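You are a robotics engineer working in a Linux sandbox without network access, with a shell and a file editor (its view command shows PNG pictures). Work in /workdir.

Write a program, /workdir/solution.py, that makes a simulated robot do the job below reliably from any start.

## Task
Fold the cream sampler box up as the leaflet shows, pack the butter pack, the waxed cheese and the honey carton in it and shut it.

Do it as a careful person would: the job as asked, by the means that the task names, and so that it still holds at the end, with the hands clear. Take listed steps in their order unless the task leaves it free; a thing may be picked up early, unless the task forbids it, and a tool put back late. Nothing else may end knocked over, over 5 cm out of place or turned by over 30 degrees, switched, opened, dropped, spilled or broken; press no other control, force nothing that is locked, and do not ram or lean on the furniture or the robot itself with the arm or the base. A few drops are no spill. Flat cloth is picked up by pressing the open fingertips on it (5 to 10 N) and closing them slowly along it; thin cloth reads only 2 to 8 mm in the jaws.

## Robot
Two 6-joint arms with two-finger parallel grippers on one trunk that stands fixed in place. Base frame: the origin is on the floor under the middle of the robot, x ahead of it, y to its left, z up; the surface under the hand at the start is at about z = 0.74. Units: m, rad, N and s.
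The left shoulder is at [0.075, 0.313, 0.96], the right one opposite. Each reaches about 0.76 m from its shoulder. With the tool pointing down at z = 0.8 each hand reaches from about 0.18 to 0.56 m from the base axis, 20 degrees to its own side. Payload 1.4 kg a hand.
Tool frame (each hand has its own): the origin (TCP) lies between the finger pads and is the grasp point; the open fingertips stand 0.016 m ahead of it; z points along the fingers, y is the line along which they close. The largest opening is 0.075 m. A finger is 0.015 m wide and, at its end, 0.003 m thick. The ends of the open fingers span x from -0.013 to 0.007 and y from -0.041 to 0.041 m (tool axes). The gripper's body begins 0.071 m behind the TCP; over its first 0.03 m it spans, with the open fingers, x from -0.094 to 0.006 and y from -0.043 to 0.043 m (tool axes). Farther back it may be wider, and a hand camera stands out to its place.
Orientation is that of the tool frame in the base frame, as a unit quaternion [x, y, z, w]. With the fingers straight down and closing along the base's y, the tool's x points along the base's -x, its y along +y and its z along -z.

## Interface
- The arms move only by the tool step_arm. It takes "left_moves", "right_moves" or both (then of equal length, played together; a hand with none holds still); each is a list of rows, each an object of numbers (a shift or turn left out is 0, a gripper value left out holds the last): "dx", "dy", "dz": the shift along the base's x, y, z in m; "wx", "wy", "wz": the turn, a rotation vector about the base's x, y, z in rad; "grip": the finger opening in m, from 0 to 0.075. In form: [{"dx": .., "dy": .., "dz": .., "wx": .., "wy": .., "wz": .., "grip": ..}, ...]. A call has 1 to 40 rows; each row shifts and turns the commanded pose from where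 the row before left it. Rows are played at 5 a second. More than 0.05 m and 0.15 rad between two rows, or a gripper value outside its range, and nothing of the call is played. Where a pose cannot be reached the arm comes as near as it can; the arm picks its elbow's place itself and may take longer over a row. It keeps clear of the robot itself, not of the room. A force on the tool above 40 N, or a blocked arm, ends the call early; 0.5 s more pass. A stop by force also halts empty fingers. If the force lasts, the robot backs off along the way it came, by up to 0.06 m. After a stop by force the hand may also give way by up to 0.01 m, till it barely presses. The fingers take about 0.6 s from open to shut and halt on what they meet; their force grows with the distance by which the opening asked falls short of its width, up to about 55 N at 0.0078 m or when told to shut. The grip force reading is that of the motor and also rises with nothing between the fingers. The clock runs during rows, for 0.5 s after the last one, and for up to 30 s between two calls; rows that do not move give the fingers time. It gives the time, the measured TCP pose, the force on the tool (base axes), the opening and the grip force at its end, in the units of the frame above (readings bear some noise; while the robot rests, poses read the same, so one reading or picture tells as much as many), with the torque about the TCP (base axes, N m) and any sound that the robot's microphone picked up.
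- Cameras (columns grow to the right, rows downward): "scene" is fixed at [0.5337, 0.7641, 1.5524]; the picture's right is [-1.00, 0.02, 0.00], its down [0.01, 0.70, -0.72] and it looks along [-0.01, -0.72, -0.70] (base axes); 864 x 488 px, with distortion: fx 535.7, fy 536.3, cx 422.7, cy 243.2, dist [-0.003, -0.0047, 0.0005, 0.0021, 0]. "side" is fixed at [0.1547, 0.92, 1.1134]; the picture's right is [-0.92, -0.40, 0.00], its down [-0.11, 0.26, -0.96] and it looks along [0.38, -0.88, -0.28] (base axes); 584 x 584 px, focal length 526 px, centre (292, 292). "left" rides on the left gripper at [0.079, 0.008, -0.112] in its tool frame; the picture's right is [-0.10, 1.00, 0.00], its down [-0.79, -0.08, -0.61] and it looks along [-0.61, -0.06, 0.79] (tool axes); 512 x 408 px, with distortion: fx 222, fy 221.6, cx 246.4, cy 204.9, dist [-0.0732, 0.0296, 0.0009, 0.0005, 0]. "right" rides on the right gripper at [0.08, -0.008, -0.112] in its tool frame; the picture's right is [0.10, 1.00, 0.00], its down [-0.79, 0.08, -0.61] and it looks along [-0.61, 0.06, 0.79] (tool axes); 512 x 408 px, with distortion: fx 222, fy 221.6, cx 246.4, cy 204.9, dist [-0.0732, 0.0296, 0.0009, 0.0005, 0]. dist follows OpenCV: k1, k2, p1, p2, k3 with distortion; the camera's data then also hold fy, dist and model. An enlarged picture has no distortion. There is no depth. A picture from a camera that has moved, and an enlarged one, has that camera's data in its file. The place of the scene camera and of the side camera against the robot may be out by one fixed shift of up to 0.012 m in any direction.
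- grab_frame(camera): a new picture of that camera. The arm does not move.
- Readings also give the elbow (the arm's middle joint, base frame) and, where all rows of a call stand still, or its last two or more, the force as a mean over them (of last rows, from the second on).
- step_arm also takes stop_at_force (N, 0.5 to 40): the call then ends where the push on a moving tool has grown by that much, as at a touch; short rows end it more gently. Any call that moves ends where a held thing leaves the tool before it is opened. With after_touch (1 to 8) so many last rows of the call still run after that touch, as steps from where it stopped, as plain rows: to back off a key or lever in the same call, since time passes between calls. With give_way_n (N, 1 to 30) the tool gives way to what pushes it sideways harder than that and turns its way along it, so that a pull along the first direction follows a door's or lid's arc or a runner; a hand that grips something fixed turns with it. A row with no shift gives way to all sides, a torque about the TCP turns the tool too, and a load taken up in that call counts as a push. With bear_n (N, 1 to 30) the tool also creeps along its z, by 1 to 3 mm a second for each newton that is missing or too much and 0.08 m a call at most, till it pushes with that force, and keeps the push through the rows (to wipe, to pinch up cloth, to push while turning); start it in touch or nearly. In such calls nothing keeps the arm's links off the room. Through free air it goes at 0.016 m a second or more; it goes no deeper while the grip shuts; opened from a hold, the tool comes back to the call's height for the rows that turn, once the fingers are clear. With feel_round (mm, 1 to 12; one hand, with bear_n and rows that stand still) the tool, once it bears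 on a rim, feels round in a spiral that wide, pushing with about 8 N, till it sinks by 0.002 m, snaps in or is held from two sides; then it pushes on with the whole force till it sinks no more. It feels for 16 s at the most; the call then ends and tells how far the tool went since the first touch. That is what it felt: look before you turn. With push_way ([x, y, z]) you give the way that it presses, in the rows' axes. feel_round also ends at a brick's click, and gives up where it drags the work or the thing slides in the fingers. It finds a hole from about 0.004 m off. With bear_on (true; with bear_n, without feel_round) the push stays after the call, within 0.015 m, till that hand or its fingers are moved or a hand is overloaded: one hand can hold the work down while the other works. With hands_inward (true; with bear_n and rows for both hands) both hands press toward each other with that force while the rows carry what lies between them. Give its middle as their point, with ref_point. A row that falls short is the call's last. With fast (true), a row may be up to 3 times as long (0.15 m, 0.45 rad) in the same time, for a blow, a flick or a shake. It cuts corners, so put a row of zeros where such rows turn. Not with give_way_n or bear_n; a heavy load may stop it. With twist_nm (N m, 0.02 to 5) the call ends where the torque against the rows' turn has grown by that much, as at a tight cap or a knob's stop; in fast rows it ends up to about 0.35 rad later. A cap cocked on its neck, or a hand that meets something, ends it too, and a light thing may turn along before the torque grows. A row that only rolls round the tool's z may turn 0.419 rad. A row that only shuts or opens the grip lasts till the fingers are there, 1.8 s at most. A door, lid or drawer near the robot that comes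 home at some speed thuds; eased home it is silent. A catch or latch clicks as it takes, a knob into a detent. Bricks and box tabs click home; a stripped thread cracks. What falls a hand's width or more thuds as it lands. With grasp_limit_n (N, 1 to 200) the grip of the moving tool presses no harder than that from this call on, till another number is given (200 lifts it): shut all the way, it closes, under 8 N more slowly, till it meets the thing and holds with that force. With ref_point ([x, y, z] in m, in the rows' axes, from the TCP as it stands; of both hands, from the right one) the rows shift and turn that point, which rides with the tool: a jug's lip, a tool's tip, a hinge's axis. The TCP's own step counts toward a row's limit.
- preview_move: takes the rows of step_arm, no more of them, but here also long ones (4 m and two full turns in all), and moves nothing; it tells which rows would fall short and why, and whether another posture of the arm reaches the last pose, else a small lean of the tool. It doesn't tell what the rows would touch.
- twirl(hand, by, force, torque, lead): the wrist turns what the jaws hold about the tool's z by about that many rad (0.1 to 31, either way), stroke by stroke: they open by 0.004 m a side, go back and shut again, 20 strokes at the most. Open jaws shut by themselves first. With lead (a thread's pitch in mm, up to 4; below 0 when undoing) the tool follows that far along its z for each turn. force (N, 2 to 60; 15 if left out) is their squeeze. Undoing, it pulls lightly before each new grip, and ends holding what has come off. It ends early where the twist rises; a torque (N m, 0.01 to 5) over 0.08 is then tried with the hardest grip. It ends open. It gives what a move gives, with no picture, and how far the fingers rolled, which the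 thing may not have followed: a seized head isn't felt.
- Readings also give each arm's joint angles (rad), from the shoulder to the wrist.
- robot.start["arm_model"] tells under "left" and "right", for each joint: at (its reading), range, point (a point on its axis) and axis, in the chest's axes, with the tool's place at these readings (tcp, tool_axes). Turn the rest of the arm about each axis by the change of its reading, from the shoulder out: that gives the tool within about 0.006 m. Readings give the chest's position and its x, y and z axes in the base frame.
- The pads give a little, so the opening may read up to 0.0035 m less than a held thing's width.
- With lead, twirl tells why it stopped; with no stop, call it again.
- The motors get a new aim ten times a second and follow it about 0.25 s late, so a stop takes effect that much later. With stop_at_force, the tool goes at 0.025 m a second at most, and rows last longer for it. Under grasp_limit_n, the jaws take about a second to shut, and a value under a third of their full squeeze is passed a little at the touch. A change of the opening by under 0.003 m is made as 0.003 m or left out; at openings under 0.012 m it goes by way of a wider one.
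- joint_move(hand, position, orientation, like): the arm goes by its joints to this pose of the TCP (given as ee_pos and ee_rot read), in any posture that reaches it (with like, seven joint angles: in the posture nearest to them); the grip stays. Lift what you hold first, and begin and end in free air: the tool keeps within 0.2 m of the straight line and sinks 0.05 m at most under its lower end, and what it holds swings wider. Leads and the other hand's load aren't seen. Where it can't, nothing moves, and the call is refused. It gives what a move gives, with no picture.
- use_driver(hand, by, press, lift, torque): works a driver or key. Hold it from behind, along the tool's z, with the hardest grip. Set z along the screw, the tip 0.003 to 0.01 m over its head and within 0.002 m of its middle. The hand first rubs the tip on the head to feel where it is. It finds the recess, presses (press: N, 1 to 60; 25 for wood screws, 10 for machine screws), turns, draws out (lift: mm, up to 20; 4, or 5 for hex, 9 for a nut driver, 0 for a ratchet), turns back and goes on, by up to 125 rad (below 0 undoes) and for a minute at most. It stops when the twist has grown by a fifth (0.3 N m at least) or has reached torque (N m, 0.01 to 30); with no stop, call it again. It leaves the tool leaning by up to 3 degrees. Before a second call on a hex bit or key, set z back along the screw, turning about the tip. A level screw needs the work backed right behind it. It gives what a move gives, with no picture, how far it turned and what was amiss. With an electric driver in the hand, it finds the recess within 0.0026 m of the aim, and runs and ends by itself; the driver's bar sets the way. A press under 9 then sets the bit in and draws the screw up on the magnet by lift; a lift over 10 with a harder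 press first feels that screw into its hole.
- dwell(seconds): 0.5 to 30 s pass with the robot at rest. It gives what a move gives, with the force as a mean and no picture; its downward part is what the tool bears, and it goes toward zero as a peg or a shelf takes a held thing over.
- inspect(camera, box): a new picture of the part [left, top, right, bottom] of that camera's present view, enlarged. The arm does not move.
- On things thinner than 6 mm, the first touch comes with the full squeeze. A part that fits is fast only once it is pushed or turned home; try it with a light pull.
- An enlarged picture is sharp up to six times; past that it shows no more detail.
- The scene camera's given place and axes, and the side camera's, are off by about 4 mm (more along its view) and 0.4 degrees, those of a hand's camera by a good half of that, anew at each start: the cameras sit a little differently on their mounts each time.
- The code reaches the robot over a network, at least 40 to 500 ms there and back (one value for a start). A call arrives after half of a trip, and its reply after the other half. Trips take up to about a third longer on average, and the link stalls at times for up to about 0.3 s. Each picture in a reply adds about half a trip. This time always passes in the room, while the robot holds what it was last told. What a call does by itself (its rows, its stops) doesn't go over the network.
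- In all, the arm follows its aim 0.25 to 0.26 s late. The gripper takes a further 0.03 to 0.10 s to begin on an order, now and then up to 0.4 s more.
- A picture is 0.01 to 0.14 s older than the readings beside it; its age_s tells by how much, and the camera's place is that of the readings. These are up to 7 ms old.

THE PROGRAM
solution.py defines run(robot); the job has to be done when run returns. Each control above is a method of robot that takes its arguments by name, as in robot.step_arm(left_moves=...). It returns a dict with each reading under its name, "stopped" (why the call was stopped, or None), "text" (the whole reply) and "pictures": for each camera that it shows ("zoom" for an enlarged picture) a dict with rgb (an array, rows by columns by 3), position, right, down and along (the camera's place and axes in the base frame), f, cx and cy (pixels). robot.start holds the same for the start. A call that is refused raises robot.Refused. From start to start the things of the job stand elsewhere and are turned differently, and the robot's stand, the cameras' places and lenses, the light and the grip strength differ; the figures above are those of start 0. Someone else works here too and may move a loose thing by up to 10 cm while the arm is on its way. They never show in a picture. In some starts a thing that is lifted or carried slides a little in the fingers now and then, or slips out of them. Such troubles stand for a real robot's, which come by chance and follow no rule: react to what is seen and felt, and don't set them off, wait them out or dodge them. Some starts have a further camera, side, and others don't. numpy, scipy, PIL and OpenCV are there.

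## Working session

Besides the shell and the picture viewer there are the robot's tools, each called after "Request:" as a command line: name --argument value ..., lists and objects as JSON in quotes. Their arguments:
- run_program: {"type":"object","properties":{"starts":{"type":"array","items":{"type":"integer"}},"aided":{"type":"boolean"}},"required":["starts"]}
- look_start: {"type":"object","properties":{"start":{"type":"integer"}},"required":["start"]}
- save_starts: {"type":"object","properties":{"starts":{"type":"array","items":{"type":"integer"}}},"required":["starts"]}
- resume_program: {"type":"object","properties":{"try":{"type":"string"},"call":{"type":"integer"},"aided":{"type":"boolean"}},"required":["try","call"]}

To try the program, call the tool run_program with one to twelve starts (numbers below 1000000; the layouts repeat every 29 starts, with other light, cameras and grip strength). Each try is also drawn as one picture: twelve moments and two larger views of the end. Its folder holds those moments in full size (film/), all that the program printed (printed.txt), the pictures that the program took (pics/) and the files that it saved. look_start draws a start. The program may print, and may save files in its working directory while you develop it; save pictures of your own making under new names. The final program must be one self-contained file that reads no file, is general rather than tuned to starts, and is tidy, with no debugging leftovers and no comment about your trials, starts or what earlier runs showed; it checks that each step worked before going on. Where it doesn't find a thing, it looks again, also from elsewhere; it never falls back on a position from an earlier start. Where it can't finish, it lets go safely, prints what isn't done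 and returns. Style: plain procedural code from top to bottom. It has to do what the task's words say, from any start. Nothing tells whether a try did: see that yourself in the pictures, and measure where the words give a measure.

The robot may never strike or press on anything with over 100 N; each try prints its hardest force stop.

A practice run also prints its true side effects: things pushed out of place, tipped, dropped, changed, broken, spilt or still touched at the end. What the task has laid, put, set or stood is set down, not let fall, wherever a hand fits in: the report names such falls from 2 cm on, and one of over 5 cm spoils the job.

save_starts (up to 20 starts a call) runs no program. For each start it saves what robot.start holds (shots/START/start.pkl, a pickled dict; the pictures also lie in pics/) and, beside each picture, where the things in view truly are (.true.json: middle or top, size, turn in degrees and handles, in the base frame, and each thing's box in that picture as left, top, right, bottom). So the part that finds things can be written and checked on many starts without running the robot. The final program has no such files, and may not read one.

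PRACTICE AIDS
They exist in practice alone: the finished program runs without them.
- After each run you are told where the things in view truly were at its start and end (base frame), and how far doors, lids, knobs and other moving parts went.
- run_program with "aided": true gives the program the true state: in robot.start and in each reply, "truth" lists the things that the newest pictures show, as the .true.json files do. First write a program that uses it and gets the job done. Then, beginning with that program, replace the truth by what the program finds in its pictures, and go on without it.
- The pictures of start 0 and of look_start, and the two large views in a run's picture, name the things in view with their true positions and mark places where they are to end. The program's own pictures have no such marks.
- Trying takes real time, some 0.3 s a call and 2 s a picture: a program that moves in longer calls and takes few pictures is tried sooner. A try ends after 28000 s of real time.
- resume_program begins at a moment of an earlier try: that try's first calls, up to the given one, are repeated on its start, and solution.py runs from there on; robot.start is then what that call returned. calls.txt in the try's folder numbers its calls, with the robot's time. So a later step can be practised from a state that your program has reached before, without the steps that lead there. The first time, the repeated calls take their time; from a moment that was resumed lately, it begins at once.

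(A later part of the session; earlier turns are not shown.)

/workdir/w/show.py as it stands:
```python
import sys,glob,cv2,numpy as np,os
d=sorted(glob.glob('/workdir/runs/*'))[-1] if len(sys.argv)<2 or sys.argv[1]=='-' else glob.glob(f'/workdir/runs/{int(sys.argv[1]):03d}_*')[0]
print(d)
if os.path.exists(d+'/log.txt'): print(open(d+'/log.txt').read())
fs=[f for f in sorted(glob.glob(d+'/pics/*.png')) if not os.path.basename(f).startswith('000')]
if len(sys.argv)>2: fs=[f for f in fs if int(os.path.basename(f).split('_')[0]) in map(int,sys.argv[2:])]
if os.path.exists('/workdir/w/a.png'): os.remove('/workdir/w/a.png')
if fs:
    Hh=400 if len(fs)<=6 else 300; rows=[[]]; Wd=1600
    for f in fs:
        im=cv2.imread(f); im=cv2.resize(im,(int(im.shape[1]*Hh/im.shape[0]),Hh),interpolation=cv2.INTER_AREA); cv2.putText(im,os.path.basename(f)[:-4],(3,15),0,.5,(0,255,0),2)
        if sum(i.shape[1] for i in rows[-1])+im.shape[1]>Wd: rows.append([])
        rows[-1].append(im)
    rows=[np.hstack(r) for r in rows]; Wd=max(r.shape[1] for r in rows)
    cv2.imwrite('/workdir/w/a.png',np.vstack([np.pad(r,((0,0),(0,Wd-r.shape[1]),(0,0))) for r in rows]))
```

Request:
resume_program --try "055_start0" --call 132 --aided true

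```text
start 0: the program ran to its end; ended at 498 s after 75 calls; force stops 0; side effects: sampler flap is still touched; picture: runs/059_start0/film.png
truly, at the start (base frame, m): cream sampler box middle [0.39, 0.058, 0.741], turned -91.0 degrees; butter pack middle [0.53, 0.231, 0.756], turned 123.0 degrees; cream sampler box inside top [0.392, 0.058, 0.743], turned -91.0 degrees; waxed cheese middle [0.478, 0.353, 0.756], turned -108.0 degrees; honey carton middle [0.494, -0.32, 0.756], turned 81.0 degrees; cream sampler box right front ear middle [0.295, -0.067, 0.741], turned to -0.0 degrees (shut 90.0, open 0.0); cream sampler box right side middle [0.387, -0.069, 0.741], turned to 0.0 degrees (shut 90.0, open 0.0); cream sampler box front wall middle [0.298, 0.06, 0.741], turned to -0.0 degrees (shut 90.0, open 0.0); cream sampler box wall top middle [0.269, 0.061, 0.741], turned to -0.0 degrees (shut 90.0, open 0.0); cream sampler box right back ear middle [0.479, -0.07, 0.741], turned to 0.0 degrees (shut 90.0, open 0.0); cream sampler box inner wall middle [0.241, 0.061, 0.741], turned to -0.0 degrees (shut 90.0, open 0.0); cream sampler box back wall middle [0.482, 0.056, 0.741], turned to -0.0 degrees (shut 90.0, open 0.0); cream sampler box right lid wing middle [0.57, -0.061, 0.741], turned to 0.0 degrees (shut 90.0, open 0.0); cream sampler box left front ear middle [0.3, 0.187, 0.741], turned to -0.0 degrees (shut 90.0, open 0.0); cream sampler box left side middle [0.393, 0.185, 0.741], turned to 0.0 degrees (shut 90.0, open 0.0); cream sampler box lid middle [0.569, 0.055, 0.741], turned to -0.0 degrees (shut 90.0, open 0.0)
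truly, at the end (base frame, m): cream sampler box middle [0.373, -0.084, 0.741], turned -4.0 degrees; butter pack middle [0.375, -0.077, 0.759], turned 82.0 degrees; cream sampler box inside top [0.373, -0.082, 0.743], turned -4.0 degrees; waxed cheese middle [0.318, -0.076, 0.759], turned -128.0 degrees; honey carton middle [0.433, -0.087, 0.759], turned 85.0 degrees; cream sampler box lid flap middle [0.375, -0.057, 0.907], turned to 52.1 degrees (shut 90.0, open 0.0); cream sampler box lid middle [0.378, -0.014, 0.843], turned to 50.8 degrees (shut 90.0, open 0.0); cream sampler box wall top middle [0.368, -0.147, 0.793], turned to 86.1 degrees (shut 90.0, open 0.0); cream sampler box front wall middle [0.368, -0.15, 0.767], turned to 89.4 degrees (shut 90.0, open 0.0); cream sampler box inner wall middle [0.368, -0.143, 0.768], turned to 93.1 degrees (shut 90.0, open 0.0); cream sampler box left lid wing middle [0.283, -0.026, 0.839], turned to 97.4 degrees (shut 90.0, open 0.0); cream sampler box right lid wing middle [0.471, -0.04, 0.839], turned to 96.9 degrees (shut 90.0, open 0.0); cream sampler box left front ear middle [0.296, -0.141, 0.767], turned to 89.6 degrees (shut 90.0, open 0.0); cream sampler box back wall middle [0.379, -0.005, 0.764], turned to 60.5 degrees (shut 90.0, open 0.0); cream sampler box left back ear middle [0.305, -0.017, 0.767], turned to 94.4 degrees (shut 90.0, open 0.0); cream sampler box right back ear middle [0.451, -0.029, 0.767], turned to 95.2 degrees (shut 90.0, open 0.0)
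truly, parts that move: cream sampler box right front ear turns from 90 (shut) to 0 (open) degrees: -0 at the start, -0 to 89.6 on the way, 89.6 at the end; cream sampler box right side turns from 90 (shut) to 0 (open) degrees: 0 at the start, 0 to 89.5 on the way, 89.4 at the end; cream sampler box front wall turns from 90 (shut) to 0 (open) degrees: -0 at the start, -0 to 90.5 on the way, 89.4 at the end; cream sampler box wall top turns from 90 (shut) to 0 (open) degrees: -0 at the start, -0 to 90.3 on the way, 86.1 at the end; cream sampler box right back ear turns from 90 (shut) to 0 (open) degrees: 0 at the start, 0 to 172.1 on the way, 95.2 at the end; cream sampler box inner wall turns from 90 (shut) to 0 (open) degrees: -0 at the start, -0 to 93.1 on the way, 93.1 at the end; cream sampler box back wall turns from 90 (shut) to 0 (open) degrees: -0 at the start, -1.1 to 90.7 on the way, 60.5 at the end; cream sampler box right lid wing turns from 90 (shut) to 0 (open) degrees: 0 at the start, 0 to 172 on the way, 96.9 at the end
```

```bash
cd /workdir; python w/show.py | cut -c1-220 | sed -n '3,5p;22,60p'; python - <<'E'
import cv2
im=cv2.imread('/workdir/w/a.png'); cv2.imwrite('/workdir/w/a.png',im[im.shape[0]//2:] if im.shape[0]>500 else im)
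E
```

```text
137 across: box[1. 0.] 0 tilt14 L tip[231.7   0.7  37.3] err[ 6.3 -0.7 -4.3] F[ 5.  -0.8 -0.2] w0 fl=106 bw=14
138 rest: box[1. 0.] 0 tilt14 fl=52 bw=14
139 free: box[-1. -0.] 0 fl=52 bw=14
waxed 0 -1.0
176 grip: box[0. 0.] 0 L tip[426.3 -91.7  13.6] err[ 0.4 -2.9 -1.6] F[ 0.1  0.3 -0.5] w54 
  w -0.4 [ 4.  58.1 65. ] [-11.4  68.7  65.8]
  at [ 2. 55. 19.] -125.0
honey -9.0 -1.0
183 grip: box[0. 0.] 0 R tip[-261.6 -124.5   12.5] err[-0.2 -1.1 -0.5] F[-0.   0.2 -0.6] w54 
  w -0.5000000000000001 [  1.1 -62.   70. ] [  4.4 -59.6  68.3]
  at [  0. -60.  19.] 88.0
189 (50, 0, 70, 1): box[-1. -0.] 0 L tip[139.6  -1.   94.1] err[-2.9  1.  -1.6] F[ 2.1 -4.  -1.9] w0 lid=10 fl=52 Rw=97 Lw=98 bw=44
190 (90, 25, 70, 3): box[-1. -0.] 0 L tip[ 33.1   1.1 116.6] err[-3.5 -1.1  1. ] F[3.7 1.8 1.3] w0 lid=28 fl=51 bw=91 Rw=97 Lw=98 Rbe=95 Lbe=95
193 stop: box[-6.  -0.1] 0 L tip[ 41.8   1.2 118.4] err[ 1.6 -1.2  2.1] F[-0.7 -0.9  0.3] w0 R tip[-82.8   1.1  -2.3] err[ 4.8 -1.1  2.3] F[-0.3  0.6 13.1] w0 lid=17 fl=51 bw=90 Rw=97 Lw=98 Rbe=95 Lbe=95
195 58: box[0. 0.] -0 L tip[10.7  2.  93.5] err[-8.5 -2.  -3.2] F[5.8 2.8 3.8] w0 lid=58 bw=91 fl=38 Rw=97 Lw=98
197 by: box[-7.   0.8] -2 L tip[ 1.   1.6 88.2] err[-2.5 -1.6 -3.7] F[2.2 1.5 2.5] w0 R tip[-92.8   1.6  70. ] err[ 0.8 -1.6 -0. ] F[-0.5  1.5  0.3] w0 lid=65 fl=42 bw=91 Rw=97 Lw=98
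199 push: box[-7.   0.8] -2 L tip[ 2.2  1.5 91.8] err[-3.7 -1.5 -7.4] F[7.  0.9 5.5] w0 R tip[-65.4   1.2  54.5] err[10.4 -1.2  3.5] F[-6.4  1.  -0.9] w0 lid=60 fl=93 bw=91 Rw=97 Lw=98
201 82: box[-7.   0.8] -2 L tip[ 1.2  1.4 88.9] err[ -9.7  -1.4 -24. ] F[ 9.5  2.5 11.2] w0 R tip[-65.6   1.2  54.4] err[10.6 -1.2  3.6] F[-6.8  1.  -1.5] w0 lid=61 fl=93 bw=91 Rw=97 Lw=98
202 stop: box[-12.   -0.4] -2 L tip[-9.4  0.7 75.2] err[  0.9  -0.7 -10.3] F[3.7 0.9 5.4] w0 lid=79 fl=65 bw=91 Rw=97 Lw=98
203 92: box[-12.   -0.4] -2 L tip[-8.5  0.7 72.7] err[ -1.1  -0.7 -19.2] F[ 5.4  1.8 10.9] w0 lid=79 fl=65 bw=91 Rw=97 Lw=98
204 press: box[-12.   -0.4] -2 L tip[-8.7  1.4 71.3] err[ -0.8  -1.4 -17.8] F[ 5.7  0.2 15.6] w0 lid=79 fl=65 bw=91 Rw=97 Lw=98
205 free: box[-12.   -0.4] -2 fl=52 lid=51 Lw=98 Rw=97 bw=61
207 later: box[-12.   -0.4] -2 fl=52 lid=51 Lw=97 Rw=97 bw=60
```

View /workdir/w/a.png

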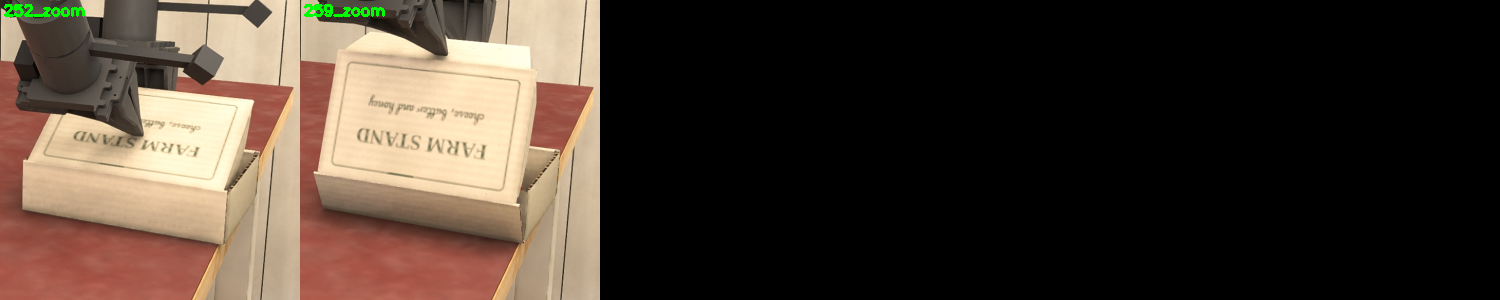

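```bash
cd /workdir; ls
```

```text
pics
runs
shots
solution.py
start0
w
```

```bash
cd /workdir; cat w/lib.py; cat solution.py
```

```text
import numpy as np, pickle, os, glob, cv2
from scipy.spatial.transform import Rotation as Rot
np.set_printoptions(precision=1,suppress=True,linewidth=220)
H=('left','right')
DOWN=np.diag([-1.,1,-1])
TIP=np.array([-.003,0,.016])
def rz(d): return Rot.from_euler('z',d,degrees=True).as_matrix()
def rx(d): return Rot.from_euler('x',d,degrees=True).as_matrix()
def ry(d): return Rot.from_euler('y',d,degrees=True).as_matrix()
SH={'right side':'Rs','left side':'Ls','right front ear':'Rfe','left front ear':'Lfe','right back ear':'Rbe','left back ear':'Lbe','front wall':'fw','wall top':'wt','inner wall':'iw','back wall':'bw','lid':'lid','right lid wing':'Rw','left lid wing':'Lw','lid flap':'fl'}
KP=np.array([80,80,80,10,10,10.]); JJ=[0,1,3,4,5,6]
AM=pickle.load(open('/workdir/shots/0/start.pkl','rb'))['arm_model']
ARM={h:dict(p=np.array(AM[h]['point'])[JJ]+[0,0,.96],a=np.array(AM[h]['axis'])[JJ],q=np.array(AM[h]['at'])[JJ],lim=np.array(AM[h]['range'])[JJ],tcp=np.array(AM[h]['tcp'])+[0,0,.96],R=Rot.from_matrix(np.array(AM[h]['tool_axes']).T).as_matrix()) for h in H}
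def fk(h,q):
    m=ARM[h]; R=np.eye(3); t=np.zeros(3); pts=[]; ax=[]
    for p,a,r in zip(m['p'],m['a'],Rot.from_rotvec(m['a']*(q-m['q'])[:,None]).as_matrix()):
        pts.append(R@p+t); ax.append(R@a); t=t+R@(p-r@p); R=R@r
    T=R@m['tcp']+t; ax=np.array(ax)
    return T,R@m['R'],np.vstack([np.cross(ax,T-np.array(pts)).T,ax.T])
def ik(h,p,R,q,off=np.zeros(3)):
    """joint angles that put the tool point off at p, turned as nearly like R as the joint ranges allow"""
    lo,hi=ARM[h]['lim'][:,0]+.05,ARM[h]['lim'][:,1]-.05; w=np.array([1,1,1,.03,.03,.03]); lo[2]=.6; q=np.clip(q,lo,hi)
    for i in range(40):
        T,Rq,Jm=fk(h,q); a=Rq@off; Jm[:3]+=np.cross(Jm[3:].T,a).T
        e=np.r_[p-T-a,Rot.from_matrix(R@Rq.T).as_rotvec()]*w; Jm=Jm*w[:,None]; free=np.ones(6,bool)
        for _ in range(3):
            A=Jm*free; d=np.linalg.solve(A.T@A+2e-6*np.eye(6),A.T@e)
            stuck=((q<=lo)&(d<0))|((q>=hi)&(d>0))
            if not stuck.any(): break
            free&=~stuck
        q=np.clip(q+d/max(1,abs(d).max()/.2),lo,hi)
        if abs(d).max()<1e-5: break
    return q,np.linalg.norm(e[3:])/.03+np.linalg.norm(e[:3])*20
def P(p=None,R=None,g=None,F=None,off=TIP): return (p,R,g,F,off)
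class X:
    def __init__(s,robot,state=None):
        s.rb=robot; s.r=robot.start; s.n=0; s.f=open('log.txt','w'); s.states={}
        s.cmd={h:[np.array(s.r[h+'_ee_pos']),Rot.from_quat(s.r[h+'_ee_rot']).as_matrix(),s.r[h+'_width'],np.array(s.r[h+'_ee_pos']),Rot.from_quat(s.r[h+'_ee_rot']).as_matrix(),np.zeros(3),np.array(s.r[h+'_joint angles'])[JJ]] for h in H} if 'left_ee_pos' in s.r else None
        s.truth=s.r.get('truth')
        if state:
            s.n=state[1]; s.cmd,s.r=pickle.load(open(glob.glob(f'/workdir/runs/{state[0]:03d}_*/states.pkl')[0],'rb'))[state[1]]
            s.truth=s.r.get('truth')
    def log(s,*a): print(*a,file=s.f,flush=True)
    def done(s,r):
        s.n+=1
        if 'left_ee_pos' in r: s.r={k:v for k,v in r.items() if k!='pictures'}
        if 'truth' in r: s.truth=r['truth']
        s.states[s.n]=({h:[np.array(x) for x in s.cmd[h]] for h in H},s.r); pickle.dump(s.states,open('states.pkl','wb'))
        return r
    def pose(s,h): return np.array(s.r[h+'_ee_pos']),Rot.from_quat(s.r[h+'_ee_rot']).as_matrix()
    def tip(s,h,off=TIP): p,R=s.pose(h); return p+R@off
    def ctip(s,h,off=TIP): return s.cmd[h][3]+s.cmd[h][4]@off
    def box(s):
        t=[t for t in s.truth if t['name']=='cream sampler box'][0]
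        return np.array([t['centre'][0],t['centre'][1],.74]),rz(t['yaw']+90)
    def ang(s): return {SH[t['name'][18:]]:t['now'] for t in s.truth if 'now' in t}
    def setframe(s): s.c,s.B=s.box()
    def W(s,u,v,z): return s.c+s.B@np.array([u,v,z])/1000
    def L(s,p): return s.B.T@(p-s.c)*1000
    def go(s,left=None,right=None,v=.03,w=.13,df=3,**kw):
        """each: list of P(...) way points; equal number for both hands"""
        W={h:(x if isinstance(x,list) else [x]) for h,x in zip(H,(left,right)) if x is not None}
        warned=False; rows={h:[] for h in W}; poses={h:[] for h in W}
        cur={h:list(s.cmd[h]) for h in W}   # cmd p,R,g, wanted p,R,F,q
        for k in range(max(len(x) for x in W.values())):
            n=1; seg={}
            for h in W:
                wp=W[h][k] if k<len(W[h]) else P()
                p,R,g,F,off=wp
                g0,p0,R0,F0=cur[h][2:6]; R=R0 if R is None else R; g=g0 if g is None else g; F=F0 if F is None else np.array(F,float)
                t0=p0+R0@off; p=t0 if p is None else p
                rv=Rot.from_matrix(R@R0.T).as_rotvec(); seg[h]=(t0,p,R0,rv,g0,g,F0,F,off)
                n=max(n,int(np.ceil(np.linalg.norm(p-t0)/v)),int(np.ceil(np.linalg.norm(rv)/w)),int(np.ceil(np.linalg.norm(F-F0)/df)))
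            for h in W:
                t0,p,R0,rv,g0,g,F0,F,off=seg[h]
                for i in range(1,n+1):
                    R=Rot.from_rotvec(rv*i/n).as_matrix()@R0; pw=t0+(p-t0)*i/n-R@off; f=F0+(F-F0)*i/n
                    q,e=ik(h,pw+R@off,R,cur[h][6],off)
                    if e>.09 and not warned: warned=True; s.log('  UNREACH',h,round(e,3),s.L(pw+R@off),q)
                    _,Rq,Jm=fk(h,q); lim=ARM[h]['lim']; pc,Rc,_=fk(h,np.clip(q+Jm.T@np.r_[f,np.cross(Rq@off,f)]/KP,lim[:,0]+.03,lim[:,1]-.03))
                    d=pc-cur[h][0]; r=Rot.from_matrix(Rc@cur[h][1].T).as_rotvec(); gg=float(g0+(g-g0)*i/n)
                    if np.linalg.norm(d)<5e-5 and np.linalg.norm(r)<3e-4: pc,Rc=cur[h][:2]; d=r=np.zeros(3)
                    rows[h].append(dict(dx=float(d[0]),dy=float(d[1]),dz=float(d[2]),wx=float(r[0]),wy=float(r[1]),wz=float(r[2]),grip=min(max(gg,0),.075)))
                    cur[h]=[pc,Rc,gg,pw,R,f,q]; poses[h].append(cur[h])
        N=len(next(iter(rows.values()))); r2={h:[] for h in rows}; p2={h:[] for h in rows}
        for i in range(N):
            k=int(max(max(np.linalg.norm([rows[h][i][c] for c in ('dx','dy','dz')])/.048,np.linalg.norm([rows[h][i][c] for c in ('wx','wy','wz')])/.148) for h in rows))+1
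            for h in rows:
                r2[h]+=[{c:(v if c=='grip' else v/k) for c,v in rows[h][i].items()}]*k; p2[h]+=[poses[h][i]]*k
        rows,poses=r2,p2; N=len(next(iter(rows.values())))
        for a in range(0,N,40):
            r=s.rb.step_arm(**{h+'_moves':rows[h][a:a+40] for h in rows},**kw)
            for h in rows: s.cmd[h]=list(poses[h][min(a+40,N)-1])
            if r['stopped']:
                s.log('  STOP',r['stopped'])
                for h in H:
                    p=np.array(r[h+'_ee_pos']); R=Rot.from_quat(r[h+'_ee_rot']).as_matrix()
                    s.cmd[h]=[p,R,s.cmd[h][2],p,R,np.zeros(3),np.array(r[h+'_joint angles'])[JJ]]
            if extra(r): s.log('  TEXT',extra(r))
            for k in r:
                if 'sound' in k or 'short' in k or 'reach' in k or 'hear' in k: s.log('  *',k,r[k])
            s.done(r)
            if r['stopped'] or any('reach' in k for k in r): raise RuntimeError('stopped')
        return r
    def st(s,tag,hands=H,keys=None):
        c,B=s.box(); o=f'{s.n} {tag}: box{s.L(c)[:2]} {np.degrees(np.arctan2((s.B.T@B)[1,0],(s.B.T@B)[0,0])):.0f}'
        t=[t for t in s.truth if t['name']=='cream sampler box'][0]
        if t['tilt']: o+=f" tilt{t['tilt']}"
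        for h in hands:
            o+=f" {h[0].upper()} tip{s.L(s.tip(h))} err{s.L(s.ctip(h))-s.L(s.tip(h))} F{s.B.T@np.array(s.r[h+'_contact_force'])} w{s.r[h+'_width']*1000:.0f}"
        s.log(o,' '.join(f'{k}={v:.0f}' for k,v in s.ang().items() if abs(v)>.5 and (keys is None or k in keys)))
    def pic(s,cam): return s.done(s.rb.grab_frame(camera=cam))['pictures'][cam]
    def zoom(s,cam,P,r=.15):
        c=s.rb.start['pictures'][cam] if cam in s.rb.start.get('pictures',{}) and 'dist' in s.rb.start['pictures'].get('left',{}) else None
        if c is None:
            st=glob.glob(os.getcwd())[0].split('start')[1].split('_')[0]
            c=pickle.load(open(f'/workdir/shots/{st}/start.pkl','rb'))['pictures'][cam]
        d=P-c['position']; z=d@c['along']; x=c['f']*(d@c['right'])/z+c['cx']; y=c['f']*(d@c['down'])/z+c['cy']; k=c['f']*r/z
        h,w=c['rgb'].shape[:2]; ky=k*h/w
        return s.done(s.rb.inspect(camera=cam,box=[int(max(x-k,0)),int(max(y-ky,0)),int(min(x+k,w)),int(min(y+ky,h))]))['pictures']['zoom']
import re
def extra(r): return [l for l in r['text'].split('\n') if not re.match(r'(left|right|chest|time)',l)]
def _sync(s,h,p,R):
    q,e=ik(h,p,R,np.array(s.r[h+'_joint angles'])[JJ])
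    r=s.rb.joint_move(hand=h,position=[float(v) for v in p],orientation=[float(v) for v in Rot.from_matrix(R).as_quat()],like=[float(v) for v in np.insert(q,2,0)])
    s.cmd[h]=[p,R,s.cmd[h][2],p,R,np.zeros(3),q]; s.done(r)
    s.log('sync',h,np.degrees(np.array(r[h+'_joint angles'])[JJ]-q),extra(r))
X.sync=_sync
import sys; sys.path.insert(0,'/workdir/w')
from s2 import *
def run(robot):
    x=X(robot,(55,132)); x.setframe()
    def toB():
        x.go(left=P(np.array([.3,.35,.95]),DOWN))
        carry_box(x,'right',x.W(-25,-101.5,26),x.B@DOWN,np.array([.37,-.05,.74]),90-np.degrees(np.arctan2(x.B[1,0],x.B[0,0])))
    fold(x,'left',x.W(240,0,0),x.B@[1,0,0],.0415,x.W(170,0,0),6.5,25)
    x.go(left=P(np.array([.3,.35,.95]),DOWN))
    carry_box(x,'right',x.W(-25,-101.5,26),x.B@DOWN,np.array([.29,0,.74]),-89)
    for h in H:
        s=sg(h); fold(x,h,x.W(190,s*97.3,0),x.B@[0,s,0],.042,x.W(172,-s*35,0),6,15)
    toB(); x.st('end',[])
    x.go(right=P(np.array([.35,-.3,.9]),DOWN))
    pack(x,'left','butter',0,False,0,12); pack(x,'left','waxed',60,True,-8,12)
    x.go(left=P(np.array([.35,.3,.9])))
    pack(x,'right','honey',-59,True,8,20)
    close(x); tuck(x)
```

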